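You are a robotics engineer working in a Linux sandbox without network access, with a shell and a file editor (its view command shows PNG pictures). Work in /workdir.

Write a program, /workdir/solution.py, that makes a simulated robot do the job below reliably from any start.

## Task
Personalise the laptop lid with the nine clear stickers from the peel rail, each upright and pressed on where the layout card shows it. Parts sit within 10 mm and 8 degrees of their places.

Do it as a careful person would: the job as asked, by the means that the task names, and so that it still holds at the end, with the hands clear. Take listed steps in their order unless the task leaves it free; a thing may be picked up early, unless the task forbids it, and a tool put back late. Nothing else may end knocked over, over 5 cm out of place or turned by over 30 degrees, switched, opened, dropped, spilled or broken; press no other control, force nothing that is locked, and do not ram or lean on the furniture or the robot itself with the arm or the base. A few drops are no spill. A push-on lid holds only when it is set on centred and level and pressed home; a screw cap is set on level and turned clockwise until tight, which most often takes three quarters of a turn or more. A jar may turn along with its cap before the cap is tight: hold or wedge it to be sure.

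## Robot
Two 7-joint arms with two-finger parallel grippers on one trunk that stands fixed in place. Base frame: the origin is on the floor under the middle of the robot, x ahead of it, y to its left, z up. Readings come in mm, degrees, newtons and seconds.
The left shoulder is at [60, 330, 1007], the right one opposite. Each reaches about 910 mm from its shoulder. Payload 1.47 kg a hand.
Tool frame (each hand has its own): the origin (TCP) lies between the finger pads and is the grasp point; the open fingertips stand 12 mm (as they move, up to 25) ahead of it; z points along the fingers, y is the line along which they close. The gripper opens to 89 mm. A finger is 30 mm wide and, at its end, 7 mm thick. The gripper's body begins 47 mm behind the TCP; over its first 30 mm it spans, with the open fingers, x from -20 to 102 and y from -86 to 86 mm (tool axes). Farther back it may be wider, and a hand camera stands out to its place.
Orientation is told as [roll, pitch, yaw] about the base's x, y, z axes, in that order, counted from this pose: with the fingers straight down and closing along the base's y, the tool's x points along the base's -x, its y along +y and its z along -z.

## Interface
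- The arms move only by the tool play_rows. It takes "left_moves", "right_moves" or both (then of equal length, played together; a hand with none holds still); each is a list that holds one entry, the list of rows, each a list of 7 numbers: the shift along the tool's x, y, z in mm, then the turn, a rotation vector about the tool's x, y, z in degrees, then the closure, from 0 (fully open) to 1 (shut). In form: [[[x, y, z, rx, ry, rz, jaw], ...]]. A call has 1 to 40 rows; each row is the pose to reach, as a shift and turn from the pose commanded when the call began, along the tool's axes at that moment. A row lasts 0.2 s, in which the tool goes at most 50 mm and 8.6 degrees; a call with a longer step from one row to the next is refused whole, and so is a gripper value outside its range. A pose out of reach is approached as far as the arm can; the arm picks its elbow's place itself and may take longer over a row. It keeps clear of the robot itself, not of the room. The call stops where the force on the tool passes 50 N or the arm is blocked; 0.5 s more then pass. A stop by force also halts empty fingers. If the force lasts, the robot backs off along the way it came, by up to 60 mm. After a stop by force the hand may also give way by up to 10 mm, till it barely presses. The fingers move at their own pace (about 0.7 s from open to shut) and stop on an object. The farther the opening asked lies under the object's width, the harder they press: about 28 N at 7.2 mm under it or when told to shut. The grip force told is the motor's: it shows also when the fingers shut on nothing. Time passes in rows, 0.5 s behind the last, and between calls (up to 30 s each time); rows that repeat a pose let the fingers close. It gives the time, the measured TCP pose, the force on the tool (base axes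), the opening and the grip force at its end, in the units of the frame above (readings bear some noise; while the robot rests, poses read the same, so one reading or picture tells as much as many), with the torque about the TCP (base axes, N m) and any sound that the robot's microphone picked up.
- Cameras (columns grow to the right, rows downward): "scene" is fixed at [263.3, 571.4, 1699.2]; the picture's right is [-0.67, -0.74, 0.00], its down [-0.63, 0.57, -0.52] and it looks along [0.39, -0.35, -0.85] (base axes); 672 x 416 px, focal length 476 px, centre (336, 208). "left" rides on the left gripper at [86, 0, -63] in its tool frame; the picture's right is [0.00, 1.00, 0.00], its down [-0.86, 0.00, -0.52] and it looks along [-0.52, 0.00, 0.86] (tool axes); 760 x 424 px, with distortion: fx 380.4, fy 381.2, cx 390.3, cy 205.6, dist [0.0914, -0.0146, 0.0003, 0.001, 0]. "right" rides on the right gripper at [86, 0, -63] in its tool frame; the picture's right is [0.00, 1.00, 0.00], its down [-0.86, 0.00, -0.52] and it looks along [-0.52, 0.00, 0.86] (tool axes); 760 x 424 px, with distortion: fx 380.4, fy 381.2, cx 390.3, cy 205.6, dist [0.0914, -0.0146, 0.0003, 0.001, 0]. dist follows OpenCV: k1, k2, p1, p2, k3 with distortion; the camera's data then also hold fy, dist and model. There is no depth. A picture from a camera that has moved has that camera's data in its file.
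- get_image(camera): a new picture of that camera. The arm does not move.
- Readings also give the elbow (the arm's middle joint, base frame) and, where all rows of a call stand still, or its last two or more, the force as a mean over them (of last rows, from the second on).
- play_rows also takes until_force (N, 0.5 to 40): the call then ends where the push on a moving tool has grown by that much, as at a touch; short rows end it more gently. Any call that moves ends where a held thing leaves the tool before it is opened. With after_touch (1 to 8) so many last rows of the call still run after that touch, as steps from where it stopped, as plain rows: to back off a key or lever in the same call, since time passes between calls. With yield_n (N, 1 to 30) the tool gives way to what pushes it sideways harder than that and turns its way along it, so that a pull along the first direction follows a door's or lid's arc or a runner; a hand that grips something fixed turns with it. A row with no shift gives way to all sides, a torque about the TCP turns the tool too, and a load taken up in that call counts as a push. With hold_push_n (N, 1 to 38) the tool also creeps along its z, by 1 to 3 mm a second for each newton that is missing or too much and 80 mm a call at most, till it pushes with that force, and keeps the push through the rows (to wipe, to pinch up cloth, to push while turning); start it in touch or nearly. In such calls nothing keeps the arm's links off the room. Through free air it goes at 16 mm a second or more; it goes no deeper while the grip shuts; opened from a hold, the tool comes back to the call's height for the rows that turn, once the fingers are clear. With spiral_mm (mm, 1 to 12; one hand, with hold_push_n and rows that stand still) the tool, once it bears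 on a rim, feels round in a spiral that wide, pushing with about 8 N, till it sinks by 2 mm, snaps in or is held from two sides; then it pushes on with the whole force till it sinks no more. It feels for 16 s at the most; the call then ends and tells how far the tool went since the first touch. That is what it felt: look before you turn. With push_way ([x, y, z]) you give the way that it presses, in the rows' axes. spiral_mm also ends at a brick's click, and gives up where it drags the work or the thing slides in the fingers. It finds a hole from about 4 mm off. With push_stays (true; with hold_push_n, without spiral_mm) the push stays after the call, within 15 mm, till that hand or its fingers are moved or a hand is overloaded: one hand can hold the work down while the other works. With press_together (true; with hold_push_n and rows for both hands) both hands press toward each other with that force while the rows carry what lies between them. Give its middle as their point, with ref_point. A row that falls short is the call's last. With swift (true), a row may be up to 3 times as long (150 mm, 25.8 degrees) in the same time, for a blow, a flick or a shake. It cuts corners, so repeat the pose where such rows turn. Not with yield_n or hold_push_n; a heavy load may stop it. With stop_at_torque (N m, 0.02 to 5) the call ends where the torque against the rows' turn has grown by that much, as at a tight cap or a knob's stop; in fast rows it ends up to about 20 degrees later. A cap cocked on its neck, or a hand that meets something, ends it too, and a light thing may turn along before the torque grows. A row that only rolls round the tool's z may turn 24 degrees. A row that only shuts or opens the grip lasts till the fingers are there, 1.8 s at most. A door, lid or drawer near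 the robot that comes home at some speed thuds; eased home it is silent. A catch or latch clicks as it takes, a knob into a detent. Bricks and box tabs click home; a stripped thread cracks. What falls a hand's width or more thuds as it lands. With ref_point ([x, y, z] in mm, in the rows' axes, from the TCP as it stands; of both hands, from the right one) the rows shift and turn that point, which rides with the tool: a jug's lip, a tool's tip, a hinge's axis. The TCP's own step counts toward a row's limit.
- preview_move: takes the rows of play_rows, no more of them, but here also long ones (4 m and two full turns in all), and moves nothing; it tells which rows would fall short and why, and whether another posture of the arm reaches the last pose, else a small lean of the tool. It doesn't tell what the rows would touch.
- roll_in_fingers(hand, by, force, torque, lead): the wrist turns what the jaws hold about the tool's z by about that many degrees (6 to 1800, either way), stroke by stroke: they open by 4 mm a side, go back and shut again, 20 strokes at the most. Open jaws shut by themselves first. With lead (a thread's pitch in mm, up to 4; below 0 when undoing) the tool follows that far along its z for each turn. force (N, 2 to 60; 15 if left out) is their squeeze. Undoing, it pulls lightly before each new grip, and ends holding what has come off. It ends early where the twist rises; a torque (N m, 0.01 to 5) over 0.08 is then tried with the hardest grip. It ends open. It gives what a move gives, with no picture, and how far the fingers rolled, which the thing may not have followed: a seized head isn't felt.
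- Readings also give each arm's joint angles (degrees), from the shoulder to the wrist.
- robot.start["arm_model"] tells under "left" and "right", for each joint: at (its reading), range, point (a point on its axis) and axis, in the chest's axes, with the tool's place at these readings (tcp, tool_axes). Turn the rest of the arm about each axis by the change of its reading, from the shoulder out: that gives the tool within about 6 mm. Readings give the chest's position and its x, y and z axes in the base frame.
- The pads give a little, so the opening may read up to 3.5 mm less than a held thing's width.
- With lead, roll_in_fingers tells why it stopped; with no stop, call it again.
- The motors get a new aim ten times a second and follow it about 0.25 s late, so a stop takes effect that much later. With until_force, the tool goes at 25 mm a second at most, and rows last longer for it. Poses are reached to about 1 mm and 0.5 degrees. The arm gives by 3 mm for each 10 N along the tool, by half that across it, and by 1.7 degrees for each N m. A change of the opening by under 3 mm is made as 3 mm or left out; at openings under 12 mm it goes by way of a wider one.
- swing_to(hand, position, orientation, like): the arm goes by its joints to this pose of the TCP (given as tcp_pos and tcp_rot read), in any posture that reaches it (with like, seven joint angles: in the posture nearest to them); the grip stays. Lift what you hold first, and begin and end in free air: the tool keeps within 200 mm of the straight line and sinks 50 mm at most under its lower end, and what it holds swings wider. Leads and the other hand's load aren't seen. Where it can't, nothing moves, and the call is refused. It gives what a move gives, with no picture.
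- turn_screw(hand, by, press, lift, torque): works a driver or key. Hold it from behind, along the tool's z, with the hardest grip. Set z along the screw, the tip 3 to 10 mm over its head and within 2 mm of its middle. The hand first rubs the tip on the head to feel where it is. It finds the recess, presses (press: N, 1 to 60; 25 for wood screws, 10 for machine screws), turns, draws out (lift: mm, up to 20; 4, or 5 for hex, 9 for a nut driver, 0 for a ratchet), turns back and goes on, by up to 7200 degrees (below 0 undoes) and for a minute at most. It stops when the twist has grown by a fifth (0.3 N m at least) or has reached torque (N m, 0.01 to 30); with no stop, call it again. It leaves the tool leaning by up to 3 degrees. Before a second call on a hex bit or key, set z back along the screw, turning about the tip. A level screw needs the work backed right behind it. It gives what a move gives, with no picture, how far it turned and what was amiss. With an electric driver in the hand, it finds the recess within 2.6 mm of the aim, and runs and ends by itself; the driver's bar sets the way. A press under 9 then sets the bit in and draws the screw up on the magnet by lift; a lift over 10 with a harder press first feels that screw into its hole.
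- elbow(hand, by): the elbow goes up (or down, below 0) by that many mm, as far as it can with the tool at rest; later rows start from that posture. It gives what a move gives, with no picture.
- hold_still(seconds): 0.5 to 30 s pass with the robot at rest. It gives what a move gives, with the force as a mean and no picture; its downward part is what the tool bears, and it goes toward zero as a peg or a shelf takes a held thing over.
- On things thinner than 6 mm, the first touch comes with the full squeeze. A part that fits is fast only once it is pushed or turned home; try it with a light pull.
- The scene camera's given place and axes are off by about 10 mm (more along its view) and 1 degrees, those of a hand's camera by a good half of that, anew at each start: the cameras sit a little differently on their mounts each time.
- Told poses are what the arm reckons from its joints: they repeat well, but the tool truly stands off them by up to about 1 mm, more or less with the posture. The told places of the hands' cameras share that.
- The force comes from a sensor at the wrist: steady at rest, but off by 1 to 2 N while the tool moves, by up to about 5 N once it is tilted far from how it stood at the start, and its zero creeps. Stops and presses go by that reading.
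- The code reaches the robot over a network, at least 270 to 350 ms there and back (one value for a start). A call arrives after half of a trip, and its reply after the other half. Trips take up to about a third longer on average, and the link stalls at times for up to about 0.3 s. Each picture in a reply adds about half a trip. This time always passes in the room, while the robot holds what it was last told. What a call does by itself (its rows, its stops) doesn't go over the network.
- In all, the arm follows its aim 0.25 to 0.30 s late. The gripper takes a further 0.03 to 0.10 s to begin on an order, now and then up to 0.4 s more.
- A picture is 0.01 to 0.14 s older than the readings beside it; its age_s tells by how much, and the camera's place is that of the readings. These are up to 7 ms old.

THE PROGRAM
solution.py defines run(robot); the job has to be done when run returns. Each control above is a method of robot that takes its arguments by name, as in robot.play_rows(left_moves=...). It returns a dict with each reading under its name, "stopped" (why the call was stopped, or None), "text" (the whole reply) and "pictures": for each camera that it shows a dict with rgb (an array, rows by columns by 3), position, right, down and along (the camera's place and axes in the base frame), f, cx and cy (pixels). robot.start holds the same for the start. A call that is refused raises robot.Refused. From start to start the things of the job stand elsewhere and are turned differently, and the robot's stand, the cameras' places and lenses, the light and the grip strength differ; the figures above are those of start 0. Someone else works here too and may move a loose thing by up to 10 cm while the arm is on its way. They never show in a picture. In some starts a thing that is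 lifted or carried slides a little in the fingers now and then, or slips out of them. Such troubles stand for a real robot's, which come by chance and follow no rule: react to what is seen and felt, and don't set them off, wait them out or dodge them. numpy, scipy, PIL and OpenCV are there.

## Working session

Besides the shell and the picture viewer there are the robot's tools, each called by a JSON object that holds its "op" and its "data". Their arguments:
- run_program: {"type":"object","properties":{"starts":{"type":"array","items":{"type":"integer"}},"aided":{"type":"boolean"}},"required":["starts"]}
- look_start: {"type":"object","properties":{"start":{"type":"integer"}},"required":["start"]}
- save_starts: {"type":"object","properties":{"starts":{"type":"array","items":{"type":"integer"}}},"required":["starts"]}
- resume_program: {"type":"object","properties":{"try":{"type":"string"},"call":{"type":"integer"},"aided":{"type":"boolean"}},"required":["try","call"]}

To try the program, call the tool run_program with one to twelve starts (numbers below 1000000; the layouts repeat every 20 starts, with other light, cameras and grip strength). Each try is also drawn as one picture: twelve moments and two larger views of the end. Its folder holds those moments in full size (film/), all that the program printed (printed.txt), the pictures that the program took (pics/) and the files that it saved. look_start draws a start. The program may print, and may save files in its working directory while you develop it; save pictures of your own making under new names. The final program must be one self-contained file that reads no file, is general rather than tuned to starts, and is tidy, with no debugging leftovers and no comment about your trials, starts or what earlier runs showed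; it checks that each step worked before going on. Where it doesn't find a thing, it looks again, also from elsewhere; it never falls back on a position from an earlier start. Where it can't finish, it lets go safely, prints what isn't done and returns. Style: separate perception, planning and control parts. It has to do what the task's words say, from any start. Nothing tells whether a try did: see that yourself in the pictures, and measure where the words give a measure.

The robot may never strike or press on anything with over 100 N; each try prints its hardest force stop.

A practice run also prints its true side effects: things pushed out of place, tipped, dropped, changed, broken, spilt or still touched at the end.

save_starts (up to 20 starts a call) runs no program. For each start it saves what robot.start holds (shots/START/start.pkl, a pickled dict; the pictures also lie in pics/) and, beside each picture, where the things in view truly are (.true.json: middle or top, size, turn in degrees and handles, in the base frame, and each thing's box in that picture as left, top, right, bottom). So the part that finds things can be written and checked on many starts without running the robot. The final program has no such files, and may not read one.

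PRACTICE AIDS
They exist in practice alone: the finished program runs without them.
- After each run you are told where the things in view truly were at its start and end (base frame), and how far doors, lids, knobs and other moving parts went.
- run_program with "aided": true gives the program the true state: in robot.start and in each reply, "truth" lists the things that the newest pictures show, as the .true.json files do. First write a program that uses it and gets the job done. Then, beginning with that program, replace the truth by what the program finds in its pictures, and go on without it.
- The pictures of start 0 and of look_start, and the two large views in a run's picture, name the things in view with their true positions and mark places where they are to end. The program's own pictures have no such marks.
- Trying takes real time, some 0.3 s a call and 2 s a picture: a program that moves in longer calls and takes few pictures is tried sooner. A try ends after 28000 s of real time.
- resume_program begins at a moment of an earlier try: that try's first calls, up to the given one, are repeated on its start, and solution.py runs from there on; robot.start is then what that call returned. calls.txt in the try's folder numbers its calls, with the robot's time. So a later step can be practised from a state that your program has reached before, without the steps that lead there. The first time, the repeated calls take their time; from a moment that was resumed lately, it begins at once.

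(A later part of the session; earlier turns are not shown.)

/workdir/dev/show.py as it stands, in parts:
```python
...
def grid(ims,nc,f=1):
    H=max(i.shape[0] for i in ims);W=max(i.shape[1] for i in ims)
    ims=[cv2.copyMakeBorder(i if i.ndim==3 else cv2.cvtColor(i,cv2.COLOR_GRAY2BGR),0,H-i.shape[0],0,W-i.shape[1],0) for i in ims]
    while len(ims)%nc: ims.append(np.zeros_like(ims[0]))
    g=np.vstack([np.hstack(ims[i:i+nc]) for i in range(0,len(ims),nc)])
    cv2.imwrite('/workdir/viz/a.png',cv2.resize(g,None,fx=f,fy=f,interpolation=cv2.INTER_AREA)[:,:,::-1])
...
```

{"op": "run_program", "data": {"starts": [400,401,402,403,404,405,406,407,408,409]}}

```text
start 400: the program ran to its end; ended at 794 s after 354 calls; force stops 0; side effects: none; picture: runs/067_start400/film.png
truly, at the start (base frame, mm): laptop middle [645.0, 335.0, 753.0], turned 90.0 degrees; clear letter n sticker middle [603.0, 90.0, 810.0], turned -93.0 degrees; clear sun sticker middle [600.0, 41.0, 810.0], turned -93.0 degrees; clear letter d sticker middle [597.0, -9.0, 810.0], turned -93.0 degrees; clear letter r sticker middle [594.0, -59.0, 810.0], turned -93.0 degrees; clear fir sticker middle [591.0, -109.0, 810.0], turned -93.0 degrees; clear letter e sticker middle [588.0, -159.0, 810.0], turned -93.0 degrees; clear letter o sticker middle [585.0, -209.0, 810.0], turned -93.0 degrees; clear mountain sticker middle [582.0, -259.0, 810.0], turned -93.0 degrees; clear letter i sticker middle [579.0, -309.0, 810.0], turned -93.0 degrees; sticker peel rail middle [628.0, -111.0, 775.0], turned -93.0 degrees; laptop lid middle [646.0, 335.0, 772.0], turned to -0.0 degrees (shut 0.0, open 100.0); motorbike sticker middle [666.0, 357.0, 778.0], turned -81.0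 degrees
truly, at the end (base frame, mm): laptop middle [645.0, 335.0, 753.0], turned 90.0 degrees; clear letter n sticker middle [564.0, 208.0, 778.0], turned -90.0 degrees; clear sun sticker middle [717.0, 223.0, 778.0], turned -90.0 degrees; clear letter d sticker middle [599.0, 6.0, 812.0], turned -128.0 degrees; clear letter r sticker middle [569.0, 462.0, 778.0], turned -90.0 degrees; clear fir sticker middle [675.0, 472.0, 778.0], turned -90.0 degrees; clear letter e sticker middle [588.0, -158.0, 807.0], turned -99.0 degrees; clear letter o sticker middle [564.0, 253.0, 778.0], turned -90.0 degrees; clear mountain sticker middle [649.0, 220.0, 778.0], turned -90.0 degrees; clear letter i sticker middle [569.0, 421.0, 778.0], turned -90.0 degrees; laptop lid middle [646.0, 335.0, 772.0], turned to -0.0 degrees (shut 0.0, open 100.0); motorbike sticker middle [665.0, 357.0, 778.0], turned -81.0 degrees; printer tray extension middle [894.0, 194.0, 766.0], slid to 0.0 (shut 0.0, open 82.0); printer paper flap middle [890.0, 176.0, 763.0], turned to 90.0 degrees (shut 0.0, open 90.0); backing paper scrap middle [861.0, 257.0, 740.0], its own corners [[813.0, 249.0, 740.0], [833.0, 227.0, 740.0], [866.0, 221.0, 740.0], [877.0, 299.0, 740.0]], 100% lying open
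truly, parts that move: laptop lid turns from 0 (shut) to 100 (open) degrees: -0 at the start, -0 to -0 on the way, -0 at the end; printer power button slides from 0 (shut) to 2 (open) mm: -0 at the start, -0 to -0 on the way, -0 at the end; printer tray extension slides from 0 (shut) to 82 (open) mm: 0 at the start, 0 to 0 on the way, 0 at the end; printer paper flap turns from 0 (shut) to 90 (open) degrees: 90 at the start, 90 to 90 on the way, 90 at the end; printer copy button slides from 0 (shut) to 2 (open) mm: -0 at the start, -0 to -0 on the way, -0 at the end; printer scan button slides from 0 (shut) to 2 (open) mm: -0 at the start, -0 to -0 on the way, -0 at the end; printer test button slides from 0 (shut) to 2 (open) mm: -0 at the start, -0 to -0 on the way, -0 at the end; printer stop button slides from 0 (shut) to 2 (open) mm: -0 at the start, -0 to -0 on the way, -0 at the end
Setback with the sticker for -25 mm across and -96 mm up from the lid's print: it no longer lies where it was seen.
Cannot go on: 2 of the stickers were not found on the rail.
Not done: the sticker for +19 mm across and -96 mm up from the lid's print was not put on; the sticker for -25 mm across and -96 mm up from the lid's print was not put on.

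start 401: the program ran to its end; ended at 944 s after 429 calls; force stops 0; side effects: none; picture: runs/067_start401/film.png
truly, at the start (base frame, mm): laptop middle [695.0, 285.0, 753.0], turned 90.0 degrees; clear letter n sticker middle [657.0, 21.0, 810.0], turned -90.0 degrees; clear sun sticker middle [657.0, -29.0, 810.0], turned -90.0 degrees; clear letter d sticker middle [656.0, -79.0, 810.0], turned -90.0 degrees; clear letter r sticker middle [656.0, -129.0, 810.0], turned -90.0 degrees; clear fir sticker middle [656.0, -179.0, 810.0], turned -90.0 degrees; clear letter e sticker middle [656.0, -229.0, 810.0], turned -90.0 degrees; clear letter o sticker middle [655.0, -279.0, 810.0], turned -90.0 degrees; clear mountain sticker middle [655.0, -329.0, 810.0], turned -90.0 degrees; clear letter i sticker middle [655.0, -379.0, 810.0], turned -90.0 degrees; sticker peel rail middle [693.0, -179.0, 775.0], turned -90.0 degrees; laptop lid middle [696.0, 285.0, 772.0], turned to -0.0 degrees (shut 0.0, open 100.0); motorbike sticker middle [716.0, 307.0, 778.0], turned -81.0 degrees; backing of the hello sticker middle [822.0, -210.0, 740.0], turned -77.0 degrees; clear hello sticker middle [824.0, -219.0, 740.0], turned -77.0 degrees; backing of the explore sticker middle [812.0, -372.0, 740.0], turned -97.0 degrees
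truly, at the end (base frame, mm): laptop middle [695.0, 285.0, 753.0], turned 90.0 degrees; clear letter n sticker middle [618.0, 159.0, 778.0], turned -91.0 degrees; clear sun sticker middle [764.0, 171.0, 778.0], turned -91.0 degrees; clear letter d sticker middle [613.0, 329.0, 778.0], turned -90.0 degrees; clear letter r sticker middle [614.0, 412.0, 778.0], turned -90.0 degrees; clear fir sticker middle [726.0, 422.0, 778.0], turned -90.0 degrees; clear letter e sticker middle [614.0, 286.0, 778.0], turned -90.0 degrees; clear letter o sticker middle [611.0, 202.0, 778.0], turned -89.0 degrees; clear mountain sticker middle [701.0, 171.0, 778.0], turned -90.0 degrees; clear letter i sticker middle [614.0, 369.0, 778.0], turned -90.0 degrees; laptop lid middle [696.0, 285.0, 772.0], turned to -0.0 degrees (shut 0.0, open 100.0); motorbike sticker middle [716.0, 307.0, 778.0], turned -81.0 degrees; printer tray extension middle [944.0, 144.0, 766.0], slid to 0.0 (shut 0.0, open 82.0); printer paper flap middle [940.0, 126.0, 763.0], turned to 90.0 degrees (shut 0.0, open 90.0); backing paper scrap middle [911.0, 207.0, 740.0], its own corners [[863.0, 199.0, 740.0], [883.0, 177.0, 740.0], [916.0, 171.0, 740.0], [927.0, 249.0, 740.0]], 100% lying open
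truly, parts that move: laptop lid turns from 0 (shut) to 100 (open) degrees: -0 at the start, -0 to -0 on the way, -0 at the end; printer tray extension slides from 0 (shut) to 82 (open) mm: 0 at the start, 0 to 0 on the way, 0 at the end; printer paper flap turns from 0 (shut) to 90 (open) degrees: 90 at the start, 90 to 90 on the way, 90 at the end; printer power button slides from 0 (shut) to 2 (open) mm: -0 at the start, -0 to -0 on the way, -0 at the end; printer copy button slides from 0 (shut) to 2 (open) mm: -0 at the start, -0 to -0 on the way, -0 at the end; printer scan button slides from 0 (shut) to 2 (open) mm: -0 at the start, -0 to -0 on the way, -0 at the end; printer test button slides from 0 (shut) to 2 (open) mm: -0 at the start, -0 to -0 on the way, -0 at the end
Done: all 9 stickers are pressed on where the card shows them.

start 402: the program ran to its end; ended at 927 s after 427 calls; force stops 0; side effects: none; picture: runs/067_start402/film.png
truly, at the start (base frame, mm): laptop middle [645.0, 235.0, 753.0], turned 90.0 degrees; clear letter n sticker middle [591.0, -5.0, 810.0], turned -95.0 degrees; clear sun sticker middle [587.0, -54.0, 810.0], turned -95.0 degrees; clear letter d sticker middle [582.0, -104.0, 810.0], turned -95.0 degrees; clear letter r sticker middle [578.0, -154.0, 810.0], turned -95.0 degrees; clear fir sticker middle [573.0, -204.0, 810.0], turned -95.0 degrees; clear letter e sticker middle [569.0, -254.0, 810.0], turned -95.0 degrees; clear letter o sticker middle [564.0, -303.0, 810.0], turned -95.0 degrees; clear mountain sticker middle [560.0, -353.0, 810.0], turned -95.0 degrees; clear letter i sticker middle [556.0, -403.0, 810.0], turned -95.0 degrees; laptop lid middle [646.0, 235.0,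 772.0], turned to -0.0 degrees (shut 0.0, open 100.0); sticker peel rail middle [611.0, -207.0, 775.0], turned -95.0 degrees; motorbike sticker middle [666.0, 257.0, 778.0], turned -81.0 degrees
truly, at the end (base frame, mm): laptop middle [645.0, 235.0, 753.0], turned 90.0 degrees; clear letter n sticker middle [567.0, 109.0, 778.0], turned -90.0 degrees; clear sun sticker middle [717.0, 122.0, 778.0], turned -90.0 degrees; clear letter d sticker middle [565.0, 279.0, 778.0], turned -90.0 degrees; clear letter r sticker middle [563.0, 362.0, 778.0], turned -90.0 degrees; clear fir sticker middle [676.0, 372.0, 778.0], turned -90.0 degrees; clear letter e sticker middle [564.0, 236.0, 778.0], turned -90.0 degrees; clear letter o sticker middle [565.0, 153.0, 778.0], turned -90.0 degrees; clear mountain sticker middle [651.0, 121.0, 778.0], turned -90.0 degrees; clear letter i sticker middle [567.0, 321.0, 778.0], turned -90.0 degrees; laptop lid middle [646.0, 235.0, 772.0], turned to -0.0 degrees (shut 0.0, open 100.0); motorbike sticker middle [666.0, 257.0, 778.0], turned -81.0 degrees
truly, parts that move: laptop lid turns from 0 (shut) to 100 (open) degrees: -0 at the start, -0 to -0 on the way, -0 at the end; printer tray extension slides from 0 (shut) to 82 (open) mm: 0 at the start, 0 to 0 on the way, 0 at the end; printer paper flap turns from 0 (shut) to 90 (open) degrees: 90 at the start, 90 to 90 on the way, 90 at the end; printer power button slides from 0 (shut) to 2 (open) mm: -0 at the start, -0 to -0 on the way, -0 at the end; printer copy button slides from 0 (shut) to 2 (open) mm: -0 at the start, -0 to -0 on the way, -0 at the end; printer scan button slides from 0 (shut) to 2 (open) mm: -0 at the start, -0 to -0 on the way, -0 at the end; printer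 test button slides from 0 (shut) to 2 (open) mm: -0 at the start, -0 to -0 on the way, -0 at the end; printer stop button slides from 0 (shut) to 2 (open) mm: -0 at the start, -0 to -0 on the way, -0 at the end
Done: all 9 stickers are pressed on where the card shows them.

start 403: the program ran to its end; ended at 895 s after 408 calls; force stops 0; side effects: none; picture: runs/067_start403/film.png
truly, at the start (base frame, mm): laptop middle [695.0, 335.0, 753.0], turned 90.0 degrees; clear letter n sticker middle [637.0, 38.0, 810.0], turned -100.0 degrees; clear sun sticker middle [628.0, -11.0, 810.0], turned -100.0 degrees; clear letter d sticker middle [619.0, -61.0, 810.0], turned -100.0 degrees; clear letter r sticker middle [610.0, -110.0, 810.0], turned -100.0 degrees; clear fir sticker middle [601.0, -159.0, 810.0], turned -100.0 degrees; clear letter e sticker middle [592.0, -208.0, 810.0], turned -100.0 degrees; clear letter o sticker middle [584.0, -257.0, 810.0], turned -100.0 degrees; clear mountain sticker middle [575.0, -307.0, 810.0], turned -100.0 degrees; clear letter i sticker middle [566.0, -356.0, 810.0], turned -100.0 degrees; sticker peel rail middle [638.0, -166.0, 775.0], turned -100.0 degrees; laptop lid middle [696.0, 335.0, 772.0], turned to -0.0 degrees (shut 0.0, open 100.0)
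truly, at the end (base frame, mm): laptop middle [695.0, 335.0, 753.0], turned 90.0 degrees; clear letter n sticker middle [614.0, 210.0, 778.0], turned -90.0 degrees; clear sun sticker middle [766.0, 221.0, 778.0], turned -90.0 degrees; clear letter d sticker middle [613.0, 378.0, 778.0], turned -90.0 degrees; clear letter r sticker middle [615.0, 463.0, 778.0], turned -90.0 degrees; clear fir sticker middle [726.0, 473.0, 778.0], turned -90.0 degrees; clear letter e sticker middle [612.0, 334.0, 778.0], turned -90.0 degrees; clear letter o sticker middle [614.0, 253.0, 778.0], turned -90.0 degrees; clear mountain sticker middle [699.0, 220.0, 778.0], turned -90.0 degrees; clear letter i sticker middle [614.0, 419.0, 778.0], turned -90.0 degrees; motorbike sticker middle [716.0, 357.0, 778.0], turned -81.0 degrees; laptop lid middle [696.0, 335.0, 772.0], turned to -0.0 degrees (shut 0.0, open 100.0)
truly, parts that move: laptop lid turns from 0 (shut) to 100 (open) degrees: -0 at the start, -0 to -0 on the way, -0 at the end; printer tray extension slides from 0 (shut) to 82 (open) mm: 0 at the start, 0 to 0 on the way, 0 at the end; printer paper flap turns from 0 (shut) to 90 (open) degrees: 90 at the start, 90 to 90 on the way, 90 at the end; printer power button slides from 0 (shut) to 2 (open) mm: -0 at the start, -0 to -0 on the way, -0 at the end; printer copy button slides from 0 (shut) to 2 (open) mm: -0 at the start, -0 to -0 on the way, -0 at the end; printer scan button slides from 0 (shut) to 2 (open) mm: -0 at the start, -0 to -0 on the way, -0 at the end; printer test button slides from 0 (shut) to 2 (open) mm: -0 at the start, -0 to -0 on the way, -0 at the end
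Done: all 9 stickers are pressed on where the card shows them.

start 404: the program ran to its end; ended at 906 s after 424 calls; force stops 0; side effects: none; picture: runs/067_start404/film.png
truly, at the start (base frame, mm): laptop middle [645.0, 185.0, 753.0], turned 90.0 degrees; clear letter n sticker middle [563.0, -40.0, 810.0], turned -98.0 degrees; clear sun sticker middle [557.0, -90.0, 810.0], turned -98.0 degrees; clear letter d sticker middle [550.0, -140.0, 810.0], turned -98.0 degrees; clear letter r sticker middle [543.0, -189.0, 810.0], turned -98.0 degrees; clear fir sticker middle [537.0, -239.0, 810.0], turned -98.0 degrees; clear letter e sticker middle [530.0, -288.0, 810.0], turned -98.0 degrees; clear letter o sticker middle [524.0, -338.0, 810.0], turned -98.0 degrees; clear mountain sticker middle [517.0, -387.0, 810.0], turned -98.0 degrees; clear letter i sticker middle [510.0, -437.0, 810.0], turned -98.0 degrees; sticker peel rail middle [574.0, -244.0, 775.0], turned -98.0 degrees; laptop lid middle [646.0, 185.0, 772.0], turned to -0.0 degrees (shut 0.0, open 100.0); motorbike sticker middle [666.0, 207.0, 778.0], turned -81.0 degrees; printer power button middle [826.0, -114.0, 913.0], slid to -0.0 (shut 0.0, open 2.0); backing of the hello sticker middle [772.0, -310.0, 740.0], turned -77.0 degrees; clear hello sticker middle [774.0, -319.0, 740.0], turned -77.0 degrees
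truly, at the end (base frame, mm): laptop middle [645.0, 185.0, 753.0], turned 90.0 degrees; clear letter n sticker middle [564.0, 57.0, 778.0], turned -90.0 degrees; clear sun sticker middle [718.0, 72.0, 778.0], turned -90.0 degrees; clear letter d sticker middle [563.0, 228.0, 778.0], turned -90.0 degrees; clear letter r sticker middle [563.0, 313.0, 778.0], turned -90.0 degrees; clear fir sticker middle [673.0, 321.0, 778.0], turned -90.0 degrees; clear letter e sticker middle [565.0, 184.0, 778.0], turned -90.0 degrees; clear letter o sticker middle [564.0, 103.0, 778.0], turned -90.0 degrees; clear mountain sticker middle [651.0, 71.0, 778.0], turned -90.0 degrees; clear letter i sticker middle [570.0, 272.0, 778.0], turned -90.0 degrees; motorbike sticker middle [666.0, 207.0, 778.0], turned -81.0 degrees; laptop lid middle [646.0, 185.0, 772.0], turned to -0.0 degrees (shut 0.0, open 100.0)
truly, parts that move: laptop lid turns from 0 (shut) to 100 (open) degrees: -0 at the start, -0 to -0 on the way, -0 at the end; printer power button slides from 0 (shut) to 2 (open) mm: -0 at the start, -0 to -0 on the way, -0 at the end; printer tray extension slides from 0 (shut) to 82 (open) mm: 0 at the start, 0 to 0 on the way, 0 at the end; printer paper flap turns from 0 (shut) to 90 (open) degrees: 90 at the start, 90 to 90 on the way, 90 at the end; printer copy button slides from 0 (shut) to 2 (open) mm: -0 at the start, -0 to -0 on the way, -0 at the end; printer scan button slides from 0 (shut) to 2 (open) mm: -0 at the start, -0 to -0 on the way, -0 at the end; printer test button slides from 0 (shut) to 2 (open) mm: -0 at the start, -0 to -0 on the way, -0 at the end; printer stop button slides from 0 (shut) to 2 (open) mm: -0 at the start, -0 to -0 on the way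, -0 at the end
Done: all 9 stickers are pressed on where the card shows them.

start 405: the program ran to its end; ended at 863 s after 400 calls; force stops 0; side effects: none; picture: runs/067_start405/film.png
truly, at the start (base frame, mm): laptop middle [645.0, 335.0, 753.0], turned 90.0 degrees; clear letter n sticker middle [616.0, 93.0, 810.0], turned -105.0 degrees; clear sun sticker middle [603.0, 45.0, 810.0], turned -105.0 degrees; clear letter d sticker middle [590.0, -4.0, 810.0], turned -105.0 degrees; clear letter r sticker middle [578.0, -52.0, 810.0], turned -105.0 degrees; clear fir sticker middle [565.0, -100.0, 810.0], turned -105.0 degrees; clear letter e sticker middle [552.0, -149.0, 810.0], turned -105.0 degrees; clear letter o sticker middle [539.0, -197.0, 810.0], turned -105.0 degrees; clear mountain sticker middle [526.0, -245.0, 810.0], turned -105.0 degrees; clear letter i sticker middle [513.0, -293.0, 810.0], turned -105.0 degrees; sticker peel rail middle [601.0, -110.0, 775.0], turned -105.0 degrees; laptop lid middle [646.0, 335.0, 772.0], turned to -0.0 degrees (shut 0.0, open 100.0); motorbike sticker middle [666.0, 357.0, 778.0], turned -81.0 degrees; backing of the hello sticker middle [772.0, -160.0, 740.0], turned -77.0 degrees; clear hello sticker middle [774.0, -169.0, 740.0], turned -77.0 degrees; backing of the explore sticker middle [762.0, -322.0, 740.0], turned -97.0 degrees
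truly, at the end (base frame, mm): laptop middle [645.0, 335.0, 753.0], turned 90.0 degrees; clear letter n sticker middle [564.0, 208.0, 778.0], turned -90.0 degrees; clear sun sticker middle [717.0, 222.0, 778.0], turned -90.0 degrees; clear letter d sticker middle [565.0, 378.0, 778.0], turned -90.0 degrees; clear letter r sticker middle [565.0, 461.0, 778.0], turned -90.0 degrees; clear fir sticker middle [675.0, 471.0, 778.0], turned -90.0 degrees; clear letter e sticker middle [566.0, 335.0, 778.0], turned -90.0 degrees; clear letter o sticker middle [564.0, 252.0, 778.0], turned -90.0 degrees; clear mountain sticker middle [650.0, 221.0, 778.0], turned -90.0 degrees; clear letter i sticker middle [565.0, 420.0, 778.0], turned -90.0 degrees; laptop lid middle [646.0, 335.0, 772.0], turned to -0.0 degrees (shut 0.0, open 100.0); motorbike sticker middle [665.0, 357.0, 778.0], turned -81.0 degrees; printer tray extension middle [894.0, 194.0, 766.0], slid to 0.0 (shut 0.0, open 82.0); printer paper flap middle [890.0, 176.0, 763.0], turned to 90.0 degrees (shut 0.0, open 90.0); backing paper scrap middle [861.0, 257.0, 740.0], its own corners [[813.0, 249.0, 740.0], [833.0, 227.0, 740.0], [866.0, 221.0, 740.0], [877.0, 299.0, 740.0]], 100% lying open
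truly, parts that move: laptop lid turns from 0 (shut) to 100 (open) degrees: -0 at the start, -0 to -0 on the way, -0 at the end; printer power button slides from 0 (shut) to 2 (open) mm: -0 at the start, -0 to -0 on the way, -0 at the end; printer tray extension slides from 0 (shut) to 82 (open) mm: 0 at the start, 0 to 0 on the way, 0 at the end; printer paper flap turns from 0 (shut) to 90 (open) degrees: 90 at the start, 90 to 90 on the way, 90 at the end; printer copy button slides from 0 (shut) to 2 (open) mm: -0 at the start, -0 to -0 on the way, -0 at the end; printer scan button slides from 0 (shut) to 2 (open) mm: -0 at the start, -0 to -0 on the way, -0 at the end; printer test button slides from 0 (shut) to 2 (open) mm: -0 at the start, -0 to -0 on the way, -0 at the end; printer stop button slides from 0 (shut) to 2 (open) mm: -0 at the start, -0 to -0 on the way, -0 at the end
Done: all 9 stickers are pressed on where the card shows them.

start 406: the program ran to its end; ended at 985 s after 451 calls; force stops 0; side effects: none; picture: runs/067_start406/film.png
truly, at the start (base frame, mm): laptop middle [695.0, 285.0, 753.0], turned 90.0 degrees; clear letter n sticker middle [561.0, 6.0, 810.0], turned -81.0 degrees; clear sun sticker middle [569.0, -43.0, 810.0], turned -81.0 degrees; clear letter d sticker middle [577.0, -93.0, 810.0], turned -81.0 degrees; clear letter r sticker middle [586.0, -142.0, 810.0], turned -81.0 degrees; clear fir sticker middle [594.0, -191.0, 810.0], turned -81.0 degrees; clear letter e sticker middle [602.0, -241.0, 810.0], turned -81.0 degrees; clear letter o sticker middle [610.0, -290.0, 810.0], turned -81.0 degrees; clear mountain sticker middle [618.0, -339.0, 810.0], turned -81.0 degrees; clear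 letter i sticker middle [627.0, -389.0, 810.0], turned -81.0 degrees; sticker peel rail middle [631.0, -185.0, 775.0], turned -81.0 degrees
truly, at the end (base frame, mm): laptop middle [695.0, 285.0, 753.0], turned 90.0 degrees; clear letter n sticker middle [614.0, 159.0, 778.0], turned -90.0 degrees; clear sun sticker middle [765.0, 172.0, 778.0], turned -90.0 degrees; clear letter d sticker middle [612.0, 327.0, 778.0], turned -89.0 degrees; clear letter r sticker middle [612.0, 412.0, 778.0], turned -90.0 degrees; clear fir sticker middle [726.0, 424.0, 778.0], turned -90.0 degrees; clear letter e sticker middle [616.0, 284.0, 778.0], turned -89.0 degrees; clear letter o sticker middle [616.0, 201.0, 778.0], turned -90.0 degrees; clear mountain sticker middle [701.0, 169.0, 778.0], turned -90.0 degrees; clear letter i sticker middle [618.0, 369.0, 778.0], turned -90.0 degrees; laptop lid middle [696.0, 285.0, 772.0], turned to -0.0 degrees (shut 0.0, open 100.0); motorbike sticker middle [716.0, 307.0, 778.0], turned -81.0 degrees; printer tray extension middle [944.0, 144.0, 766.0], slid to 0.0 (shut 0.0, open 82.0); printer paper flap middle [940.0, 126.0, 763.0], turned to 90.0 degrees (shut 0.0, open 90.0); backing paper scrap middle [911.0, 207.0, 740.0], its own corners [[863.0, 199.0, 740.0], [883.0, 177.0, 740.0], [916.0, 171.0, 740.0], [927.0, 249.0, 740.0]], 100% lying open
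truly, parts that move: laptop lid turns from 0 (shut) to 100 (open) degrees: -0 at the start, -0 to -0 on the way, -0 at the end; printer tray extension slides from 0 (shut) to 82 (open) mm: 0 at the start, 0 to 0 on the way, 0 at the end; printer paper flap turns from 0 (shut) to 90 (open) degrees: 90 at the start, 90 to 90 on the way, 90 at the end; printer power button slides from 0 (shut) to 2 (open) mm: -0 at the start, -0 to -0 on the way, -0 at the end; printer copy button slides from 0 (shut) to 2 (open) mm: -0 at the start, -0 to -0 on the way, -0 at the end; printer scan button slides from 0 (shut) to 2 (open) mm: -0 at the start, -0 to -0 on the way, -0 at the end; printer test button slides from 0 (shut) to 2 (open) mm: -0 at the start, -0 to -0 on the way, -0 at the end
Done: all 9 stickers are pressed on where the card shows them.

start 407: the program ran to its end; ended at 923 s after 427 calls; force stops 0; side effects: none; picture: runs/067_start407/film.png
truly, at the start (base frame, mm): laptop middle [695.0, 335.0, 753.0], turned 90.0 degrees; clear letter n sticker middle [599.0, 70.0, 810.0], turned -89.0 degrees; clear sun sticker middle [599.0, 20.0, 810.0], turned -89.0 degrees; clear letter d sticker middle [600.0, -30.0, 810.0], turned -89.0 degrees; clear letter r sticker middle [601.0, -80.0, 810.0], turned -89.0 degrees; clear fir sticker middle [601.0, -130.0, 810.0], turned -89.0 degrees; clear letter e sticker middle [602.0, -180.0, 810.0], turned -89.0 degrees; clear letter o sticker middle [603.0, -230.0, 810.0], turned -89.0 degrees; clear mountain sticker middle [604.0, -280.0, 810.0], turned -89.0 degrees; clear letter i sticker middle [604.0, -330.0, 810.0], turned -89.0 degrees; sticker peel rail middle [639.0, -130.0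, 775.0], turned -89.0 degrees; laptop lid middle [696.0, 335.0, 772.0], turned to -0.0 degrees (shut 0.0, open 100.0); motorbike sticker middle [716.0, 357.0, 778.0], turned -81.0 degrees
truly, at the end (base frame, mm): laptop middle [695.0, 335.0, 753.0], turned 90.0 degrees; clear letter n sticker middle [615.0, 208.0, 778.0], turned -90.0 degrees; clear sun sticker middle [767.0, 221.0, 778.0], turned -90.0 degrees; clear letter d sticker middle [614.0, 378.0, 778.0], turned -90.0 degrees; clear letter r sticker middle [617.0, 462.0, 778.0], turned -90.0 degrees; clear fir sticker middle [728.0, 473.0, 778.0], turned -90.0 degrees; clear letter e sticker middle [615.0, 336.0, 778.0], turned -90.0 degrees; clear letter o sticker middle [615.0, 252.0, 778.0], turned -90.0 degrees; clear mountain sticker middle [699.0, 221.0, 778.0], turned -90.0 degrees; clear letter i sticker middle [618.0, 422.0, 778.0], turned -90.0 degrees; motorbike sticker middle [716.0, 357.0, 778.0], turned -81.0 degrees; laptop lid middle [696.0, 335.0, 772.0], turned to -0.0 degrees (shut 0.0, open 100.0)
truly, parts that move: laptop lid turns from 0 (shut) to 100 (open) degrees: -0 at the start, -0 to -0 on the way, -0 at the end; printer tray extension slides from 0 (shut) to 82 (open) mm: 0 at the start, 0 to 0 on the way, 0 at the end; printer paper flap turns from 0 (shut) to 90 (open) degrees: 90 at the start, 90 to 90 on the way, 90 at the end; printer power button slides from 0 (shut) to 2 (open) mm: -0 at the start, -0 to -0 on the way, -0 at the end; printer copy button slides from 0 (shut) to 2 (open) mm: -0 at the start, -0 to -0 on the way, -0 at the end; printer scan button slides from 0 (shut) to 2 (open) mm: -0 at the start, -0 to -0 on the way, -0 at the end; printer test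 button slides from 0 (shut) to 2 (open) mm: -0 at the start, -0 to -0 on the way, -0 at the end; printer stop button slides from 0 (shut) to 2 (open) mm: -0 at the start, -0 to -0 on the way, -0 at the end
Done: all 9 stickers are pressed on where the card shows them.

start 408: the program ran to its end; ended at 892 s after 417 calls; force stops 0; side effects: none; picture: runs/067_start408/film.png
truly, at the start (base frame, mm): laptop middle [645.0, 335.0, 753.0], turned 90.0 degrees; clear letter n sticker middle [483.0, 64.0, 810.0], turned -90.0 degrees; clear sun sticker middle [483.0, 14.0, 810.0], turned -90.0 degrees; clear letter d sticker middle [483.0, -36.0, 810.0], turned -90.0 degrees; clear letter r sticker middle [483.0, -86.0, 810.0], turned -90.0 degrees; clear fir sticker middle [482.0, -136.0, 810.0], turned -90.0 degrees; clear letter e sticker middle [482.0, -186.0, 810.0], turned -90.0 degrees; clear letter o sticker middle [482.0, -236.0, 810.0], turned -90.0 degrees; clear mountain sticker middle [482.0, -286.0, 810.0], turned -90.0 degrees; clear letter i sticker middle [482.0, -336.0, 810.0], turned -90.0 degrees; sticker peel rail middle [520.0, -136.0, 775.0], turned -90.0 degrees; laptop lid middle [646.0, 335.0, 772.0], turned to -0.0 degrees (shut 0.0, open 100.0); motorbike sticker middle [666.0, 357.0, 778.0], turned -81.0 degrees; backing of the hello sticker middle [772.0, -160.0, 740.0], turned -77.0 degrees; clear hello sticker middle [774.0, -169.0, 740.0], turned -77.0 degrees
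truly, at the end (base frame, mm): laptop middle [645.0, 335.0, 753.0], turned 90.0 degrees; clear letter n sticker middle [565.0, 209.0, 778.0], turned -90.0 degrees; clear sun sticker middle [716.0, 222.0, 778.0], turned -90.0 degrees; clear letter d sticker middle [565.0, 377.0, 778.0], turned -89.0 degrees; clear letter r sticker middle [563.0, 463.0, 778.0], turned -91.0 degrees; clear fir sticker middle [675.0, 470.0, 778.0], turned -90.0 degrees; clear letter e sticker middle [566.0, 336.0, 778.0], turned -90.0 degrees; clear letter o sticker middle [564.0, 250.0, 778.0], turned -90.0 degrees; clear mountain sticker middle [653.0, 220.0, 778.0], turned -90.0 degrees; clear letter i sticker middle [568.0, 420.0, 778.0], turned -90.0 degrees; laptop lid middle [646.0, 335.0, 772.0], turned to -0.0 degrees (shut 0.0, open 100.0); motorbike sticker middle [666.0, 357.0, 778.0], turned -81.0 degrees; printer tray extension middle [894.0, 194.0, 766.0], slid to 0.0 (shut 0.0, open 82.0); printer paper flap middle [890.0, 176.0, 763.0], turned to 90.0 degrees (shut 0.0, open 90.0); backing paper scrap middle [861.0, 257.0, 740.0], its own corners [[813.0, 249.0, 740.0], [833.0, 227.0, 740.0], [866.0, 221.0, 740.0], [877.0, 299.0, 740.0]], 100% lying open; layout card middle [869.0, 441.0, 829.0], turned -92.0 degrees
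truly, parts that move: laptop lid turns from 0 (shut) to 100 (open) degrees: -0 at the start, -0 to -0 on the way, -0 at the end; printer power button slides from 0 (shut) to 2 (open) mm: -0 at the start, -0 to -0 on the way, -0 at the end; printer tray extension slides from 0 (shut) to 82 (open) mm: 0 at the start, 0 to 0 on the way, 0 at the end; printer paper flap turns from 0 (shut) to 90 (open) degrees: 90 at the start, 90 to 90 on the way, 90 at the end; printer copy button slides from 0 (shut) to 2 (open) mm: -0 at the start, -0 to -0 on the way, -0 at the end; printer scan button slides from 0 (shut) to 2 (open) mm: -0 at the start, -0 to -0 on the way, -0 at the end
Done: all 9 stickers are pressed on where the card shows them.

start 409: the program ran to its end; ended at 851 s after 409 calls; force stops 0; side effects: none; picture: runs/067_start409/film.png
truly, at the start (base frame, mm): laptop middle [596.0, 273.0, 753.0], turned -89.0 degrees; clear letter n sticker middle [578.0, -8.0, 810.0], turned -100.0 degrees; clear sun sticker middle [569.0, -57.0, 810.0], turned -100.0 degrees; clear letter d sticker middle [561.0, -107.0, 810.0], turned -100.0 degrees; clear letter r sticker middle [552.0, -156.0, 810.0], turned -100.0 degrees; clear fir sticker middle [544.0, -205.0, 810.0], turned -100.0 degrees; clear letter e sticker middle [535.0, -255.0, 810.0], turned -100.0 degrees; clear letter o sticker middle [527.0, -304.0, 810.0], turned -100.0 degrees; clear mountain sticker middle [518.0, -353.0, 810.0], turned -100.0 degrees; clear letter i sticker middle [510.0, -402.0, 810.0], turned -100.0 degrees; motorbike sticker middle [576.0, 250.0, 778.0], turned 100.0 degrees; sticker peel rail middle [581.0, -212.0, 775.0], turned -100.0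 degrees; laptop lid middle [595.0, 273.0, 772.0], turned to -0.0 degrees (shut 0.0, open 100.0)
truly, at the end (base frame, mm): laptop middle [596.0, 273.0, 753.0], turned -89.0 degrees; clear letter n sticker middle [673.0, 405.0, 778.0], turned 92.0 degrees; clear sun sticker middle [524.0, 388.0, 778.0], turned 91.0 degrees; clear letter d sticker middle [676.0, 234.0, 778.0], turned 91.0 degrees; clear letter r sticker middle [679.0, 150.0, 778.0], turned 91.0 degrees; clear fir sticker middle [569.0, 139.0, 778.0], turned 91.0 degrees; clear letter e sticker middle [675.0, 277.0, 778.0], turned 91.0 degrees; clear letter o sticker middle [674.0, 359.0, 778.0], turned 91.0 degrees; clear mountain sticker middle [589.0, 390.0, 778.0], turned 91.0 degrees; clear letter i sticker middle [675.0, 192.0, 778.0], turned 91.0 degrees; motorbike sticker middle [576.0, 250.0, 778.0], turned 100.0 degrees; laptop lid middle [595.0, 273.0, 772.0], turned to -0.0 degrees (shut 0.0, open 100.0)
truly, parts that move: laptop lid turns from 0 (shut) to 100 (open) degrees: -0 at the start, -0 to -0 on the way, -0 at the end; printer tray extension slides from 0 (shut) to 82 (open) mm: 0 at the start, 0 to 0 on the way, 0 at the end; printer paper flap turns from 0 (shut) to 90 (open) degrees: 90 at the start, 90 to 90 on the way, 90 at the end; printer power button slides from 0 (shut) to 2 (open) mm: -0 at the start, -0 to -0 on the way, -0 at the end; printer copy button slides from 0 (shut) to 2 (open) mm: -0 at the start, -0 to -0 on the way, -0 at the end; printer scan button slides from 0 (shut) to 2 (open) mm: -0 at the start, -0 to -0 on the way, -0 at the end; printer test button slides from 0 (shut) to 2 (open) mm: -0 at the start, -0 to -0 on the way, -0 at the end;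 printer stop button slides from 0 (shut) to 2 (open) mm: -0 at the start, -0 to -0 on the way, -0 at the end
Done: all 9 stickers are pressed on where the card shows them.
```

```bash
cd /workdir/runs/067_start400; ls pics | grep png | tr '\n' ' '; cat /workdir/dev/show.py; awk '{printf "%s:%s:%s ", $1,$2,substr($4,1,2)}' calls.txt | cut -c1-6000
```

```text
000_left.png 000_right.png 000_scene.png 004_left.png 007_left.png 010_left.png 013_left.png 016_left.png 018_left.png 021_left.png 023_left.png 026_left.png 028_left.png 040_left.png 043_left.png 045_left.png 048_left.png 055_left.png 073_left.png 075_left.png 080_left.png 107_left.png 113_left.png 119_left.png 121_left.png 126_left.png 149_left.png 155_left.png 161_left.png 163_left.png 167_left.png 190_left.png 196_left.png 201_left.png 203_left.png 208_left.png 232_left.png 237_left.png 243_left.png 245_left.png 249_left.png 273_left.png 279_left.png 284_left.png 286_left.png 291_left.png 314_left.png 320_left.png 325_left.png 327_left.png 331_left.png 355_left.png 360_left.png 364_left.png 366_left.png 368_left.png 370_left.png 373_left.png 375_left.png 377_left.png 379_left.png 381_left.png 383_left.png 385_left.png 388_left.png 390_left.png 392_left.png 394_left.png 396_left.png 398_left.png 399_left.png 401_left.png import sys,pickle,cv2,numpy as np
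def grid(ims,nc,f=1):
    H=max(i.shape[0] for i in ims);W=max(i.shape[1] for i in ims)
    ims=[cv2.copyMakeBorder(i if i.ndim==3 else cv2.cvtColor(i,cv2.COLOR_GRAY2BGR),0,H-i.shape[0],0,W-i.shape[1],0) for i in ims]
    while len(ims)%nc: ims.append(np.zeros_like(ims[0]))
    g=np.vstack([np.hstack(ims[i:i+nc]) for i in range(0,len(ims),nc)])
    cv2.imwrite('/workdir/viz/a.png',cv2.resize(g,None,fx=f,fy=f,interpolation=cv2.INTER_AREA)[:,:,::-1])
if __name__=='__main__':
    out,T=pickle.load(open(f'/workdir/runs/{sys.argv[1]}/data.pkl','rb')); ims=[]
    for n,p in out.items():
        im=p['rgb'][::-1,::-1].copy(); cv2.putText(im,n,(5,30),0,1,(255,255,0),2); ims.append(im)
    grid(ims,4,.62)
1:4.0:sw 2:6.4:sw 3:6.7:ge 4:14.5:sw 5:14.9:ge 6:22.1:sw 7:22.5:ge 8:30.5:sw 9:30.8:ge 10:39.0:sw 11:39.4:ge 12:42.2:sw 13:42.5:ge 14:44.9:sw 15:45.2:ge 16:48.4:sw 17:48.7:ge 18:50.7:sw 19:51.0:ge 20:54.1:sw 21:54.5:ge 22:60.0:pl 23:64.2:sw 24:66.3:pl 25:69.6:pl 26:71.7:pl 27:77.0:pl 28:79.5:sw 29:79.9:ge 30:91.9:sw 31:92.2:ge 32:94.8:sw 33:95.1:ge 34:98.3:sw 35:98.6:ge 36:117.4:sw 37:118.9:pl 38:123.1:sw 39:125.2:pl 40:125.6:ge 41:127.9:pl 42:129.4:pl 43:131.8:pl 44:136.3:sw 45:142.4:sw 46:144.5:pl 47:146.0:pl 48:148.9:pl 49:150.2:pl 50:151.7:pl 51:155.6:pl 52:158.9:sw 53:162.3:sw 54:162.7:ge 55:165.8:pl 56:166.2:ge 57:169.2:pl 58:173.6:pl 59:175.9:pl 60:176.2:ge 61:178.6:pl 62:180.9:pl 63:182.4:pl 64:185.3:pl 65:187.1:pl 66:188.4:pl 67:189.9:pl 68:192.2:pl 69:194.5:pl 70:196.4:pl 71:198.1:pl 72:200.4:pl 73:204.5:pl 74:207.0:pl 75:208.9:pl 76:210.8:pl 77:213.2:pl 78:217.1:pl 79:219.6:pl 80:221.5:pl 81:222.8:pl 82:224.2:pl 83:224.6:ge 84:226.8:pl 85:228.5:pl 86:231.9:sw 87:233.2:pl 88:233.5:ge 89:235.8:pl 90:237.3:pl 91:239.7:pl 92:243.4:sw 93:243.8:ge 94:246.4:pl 95:246.7:ge 96:248.9:pl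 97:253.2:pl 98:255.5:pl 99:255.8:ge 100:258.2:pl 101:260.5:pl 102:262.0:pl 103:265.1:pl 104:266.8:pl 105:268.1:pl 106:269.7:pl 107:272.0:pl 108:274.3:pl 109:276.2:pl 110:278.1:pl 111:280.4:pl 112:284.3:pl 113:286.2:pl 114:287.9:pl 115:290.2:pl 116:294.1:pl 117:296.1:pl 118:297.4:pl 119:298.7:pl 120:299.0:ge 121:301.3:pl 122:303.0:pl 123:306.6:sw 124:307.9:pl 125:308.2:ge 126:310.5:pl 127:312.0:pl 128:314.5:pl 129:318.1:sw 130:318.4:ge 131:320.7:pl 132:321.1:ge 133:323.1:pl 134:327.4:pl 135:329.7:pl 136:330.1:ge 137:332.5:pl 138:334.8:pl 139:336.3:pl 140:339.2:pl 141:340.9:pl 142:342.2:pl 143:343.7:pl 144:346.0:pl 145:348.3:pl 146:350.2:pl 147:351.9:pl 148:354.4:pl 149:358.3:pl 150:360.2:pl 151:361.9:pl 152:364.2:pl 153:368.1:pl 154:370.0:pl 155:371.3:pl 156:372.6:pl 157:373.0:ge 158:375.2:pl 159:376.9:pl 160:380.4:sw 161:381.7:pl 162:382.0:ge 163:384.3:pl 164:385.8:pl 165:388.1:pl 166:391.9:sw 167:392.2:ge 168:394.6:pl 169:394.9:ge 170:397.0:pl 171:401.3:pl 172:403.6:pl 173:404.0:ge 174:406.3:pl 175:408.6:pl 176:410.1:pl 177:413.0:pl 178:414.7:pl 179:416.2:pl 180:417.9:pl 181:420.2:pl 182:422.5:pl 183:424.4:pl 184:426.1:pl 185:428.4:pl 186:432.3:pl 187:434.2:pl 188:436.0:pl 189:438.3:pl 190:442.2:pl 191:444.5:pl 192:446.5:pl 193:447.8:pl 194:449.3:pl 195:449.6:ge 196:451.6:pl 197:453.4:pl 198:457.5:sw 199:458.8:pl 200:459.1:ge 201:461.4:pl 202:462.9:pl 203:465.2:pl 204:469.2:sw 205:469.5:ge 206:471.8:pl 207:472.1:ge 208:474.2:pl 209:478.5:pl 210:480.8:pl 211:481.1:ge 212:483.5:pl 213:485.8:pl 214:487.3:pl 215:490.2:pl 216:491.9:pl 217:493.2:pl 218:494.8:pl 219:497.1:pl 220:499.4:pl 221:501.2:pl 222:502.9:pl 223:505.3:pl 224:509.2:pl 225:511.6:pl 226:513.5:pl 227:515.5:pl 228:517.8:pl 229:521.7:pl 230:523.6:pl 231:525.0:pl 232:526.3:pl 233:526.6:ge 234:528.7:pl 235:530.5:pl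 236:533.4:sw 237:534.7:pl 238:536.0:pl 239:536.3:ge 240:538.7:pl 241:540.2:pl 242:542.6:pl 243:546.1:sw 244:546.4:ge 245:548.7:pl 246:549.0:ge 247:551.0:pl 248:555.4:pl 249:557.7:pl 250:558.0:ge 251:560.4:pl 252:562.8:pl 253:564.2:pl 254:567.4:pl 255:569.1:pl 256:570.4:pl 257:571.9:pl 258:574.2:pl 259:576.5:pl 260:578.4:pl 261:580.1:pl 262:582.4:pl 263:586.3:pl 264:588.2:pl 265:589.9:pl 266:592.3:pl 267:596.2:pl 268:598.5:pl 269:600.4:pl 270:601.7:pl 271:603.0:pl 272:603.3:ge 273:605.4:pl 274:606.9:pl 275:610.4:sw 276:611.7:pl 277:612.1:ge 278:614.4:pl 279:615.9:pl 280:618.2:pl 281:621.8:sw 282:622.1:ge 283:624.0:pl 284:624.4:ge 285:626.3:pl 286:630.6:pl 287:632.9:pl 288:633.3:ge 289:635.6:pl 290:638.0:pl 291:639.5:pl 292:642.4:pl 293:644.1:pl 294:645.4:pl 295:646.9:pl 296:649.2:pl 297:651.5:pl 298:653.4:pl 299:655.1:pl 300:657.4:pl 301:661.3:pl 302:663.6:pl 303:665.5:pl 304:667.4:pl 305:669.8:pl 306:673.8:pl 307:675.7:pl 308:677.0:pl 309:678.4:pl 310:678.7:ge 311:680.7:pl 312:682.4:pl 313:685.9:sw 314:687.2:pl 315:687.6:ge 316:689.0:pl 317:690.5:pl 318:695.3:sw 319:695.6:ge 320:701.7:sw 321:702.1:ge 322:704.2:sw 323:704.5:ge 324:711.4:sw 325:711.7:ge 326:718.9:sw 327:719.3:ge 328:725.5:sw 329:725.8:ge 330:727.6:sw 331:727.9:ge 332:734.6:sw 333:734.9:ge 334:741.3:sw 335:741.6:ge 336:748.7:sw 337:749.0:ge 338:750.8:sw 339:751.1:ge 340:758.3:sw 341:758.6:ge 342:765.9:sw 343:766.2:ge 344:774.1:sw 345:774.4:ge 346:776.9:sw 347:777.2:ge 348:784.4:sw 349:784.8:ge 350:789.4:sw 351:789.7:ge 352:791.0:ge 353:793.6:sw 354:794.2:ge 
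```

View /workdir/runs/067_start400/film.png

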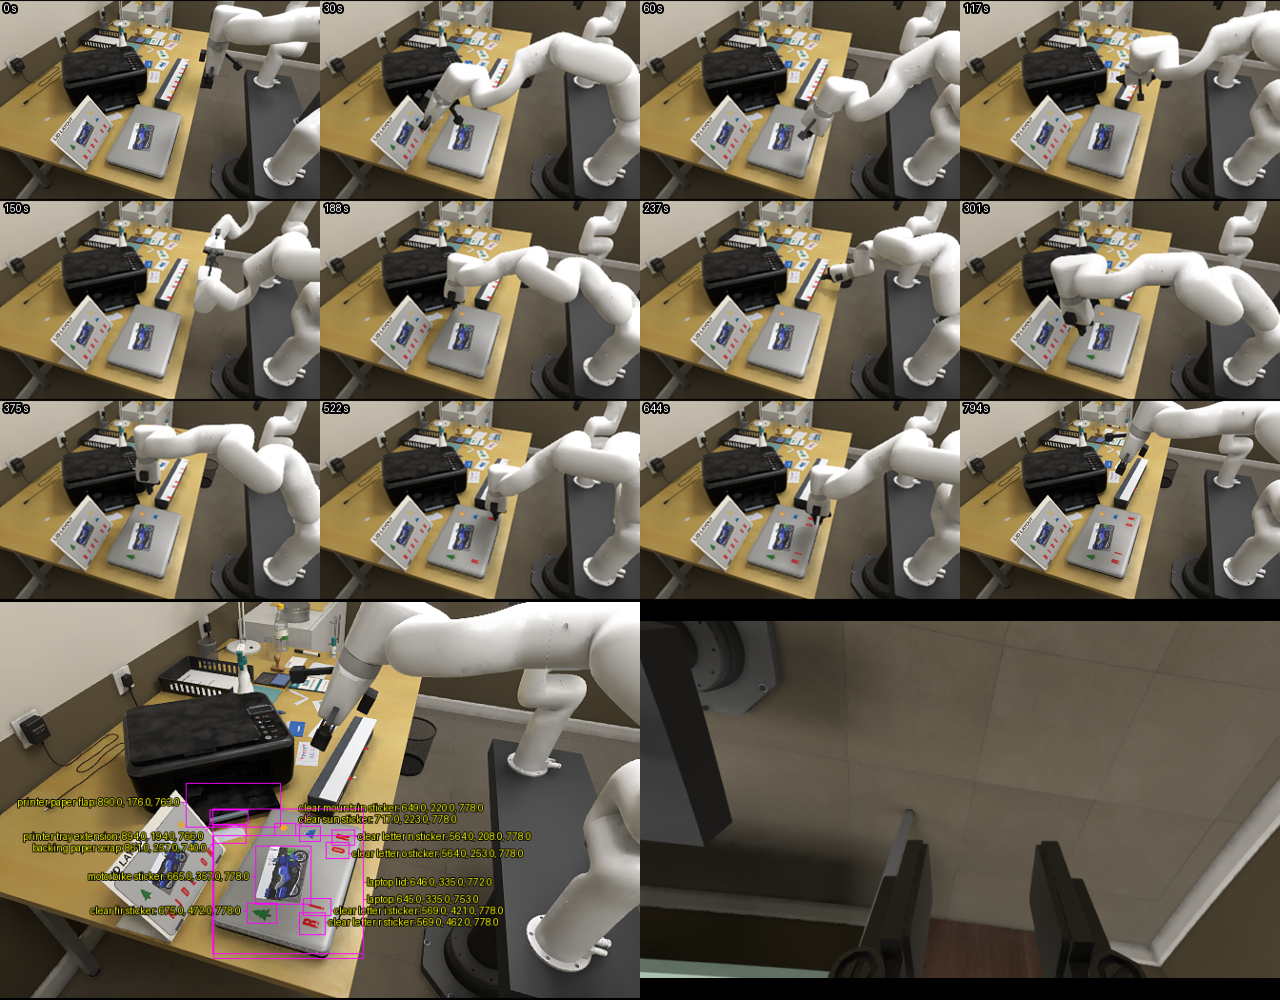

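```bash
cd /workdir/dev; cat > pics.py <<'E'
import sys,cv2
from show import grid
run=sys.argv[1]; ims=[]
for n in sys.argv[4:]:
    im=cv2.imread(f'/workdir/runs/{run}/pics/{int(n):03d}_left.png')[:,:,::-1].copy(); cv2.putText(im,n,(5,30),0,1,(255,255,0),2); ims.append(im)
grid(ims,int(sys.argv[2]),float(sys.argv[3]))
E
python3 pics.py 067_start400 3 0.7 45 113 155 196 237 279 320 360 364 366 368 370
```

```text
(no output)
```

View /workdir/viz/a.png

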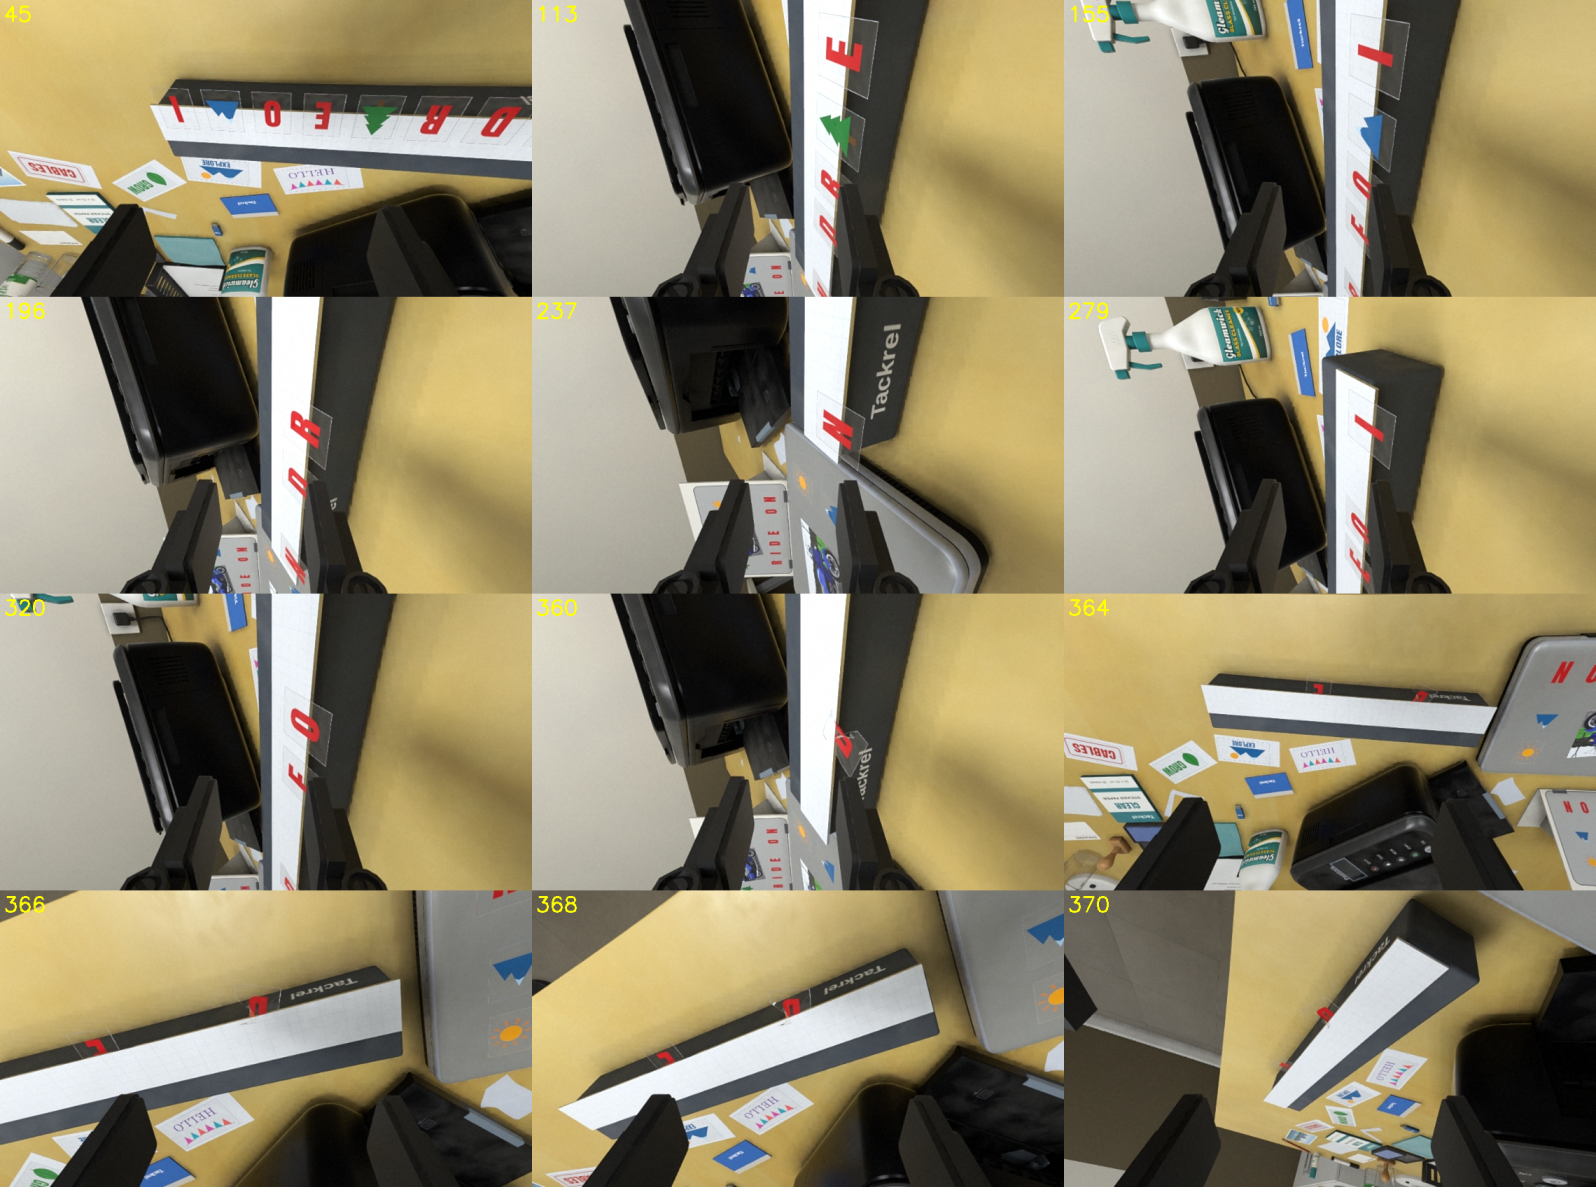

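```bash
cd /workdir; cp solution.py dev/final_v3.py; cat > solution.py <<'E'
def run(robot):
    s=robot.start
    print(s['clock'],s['left_tcp_pos'],s['left_tcp_rot'],s['left_joint angles'])
    r=robot.get_image(camera='scene')
    for t in r['truth']:
        if any(k in t['name'] for k in('letter d','letter e','letter o','rail')): print(t['name'],t['centre'],t.get('yaw'),t.get('tilt'),t.get('foot_top_z'))
E
```

```text
(no output)
```

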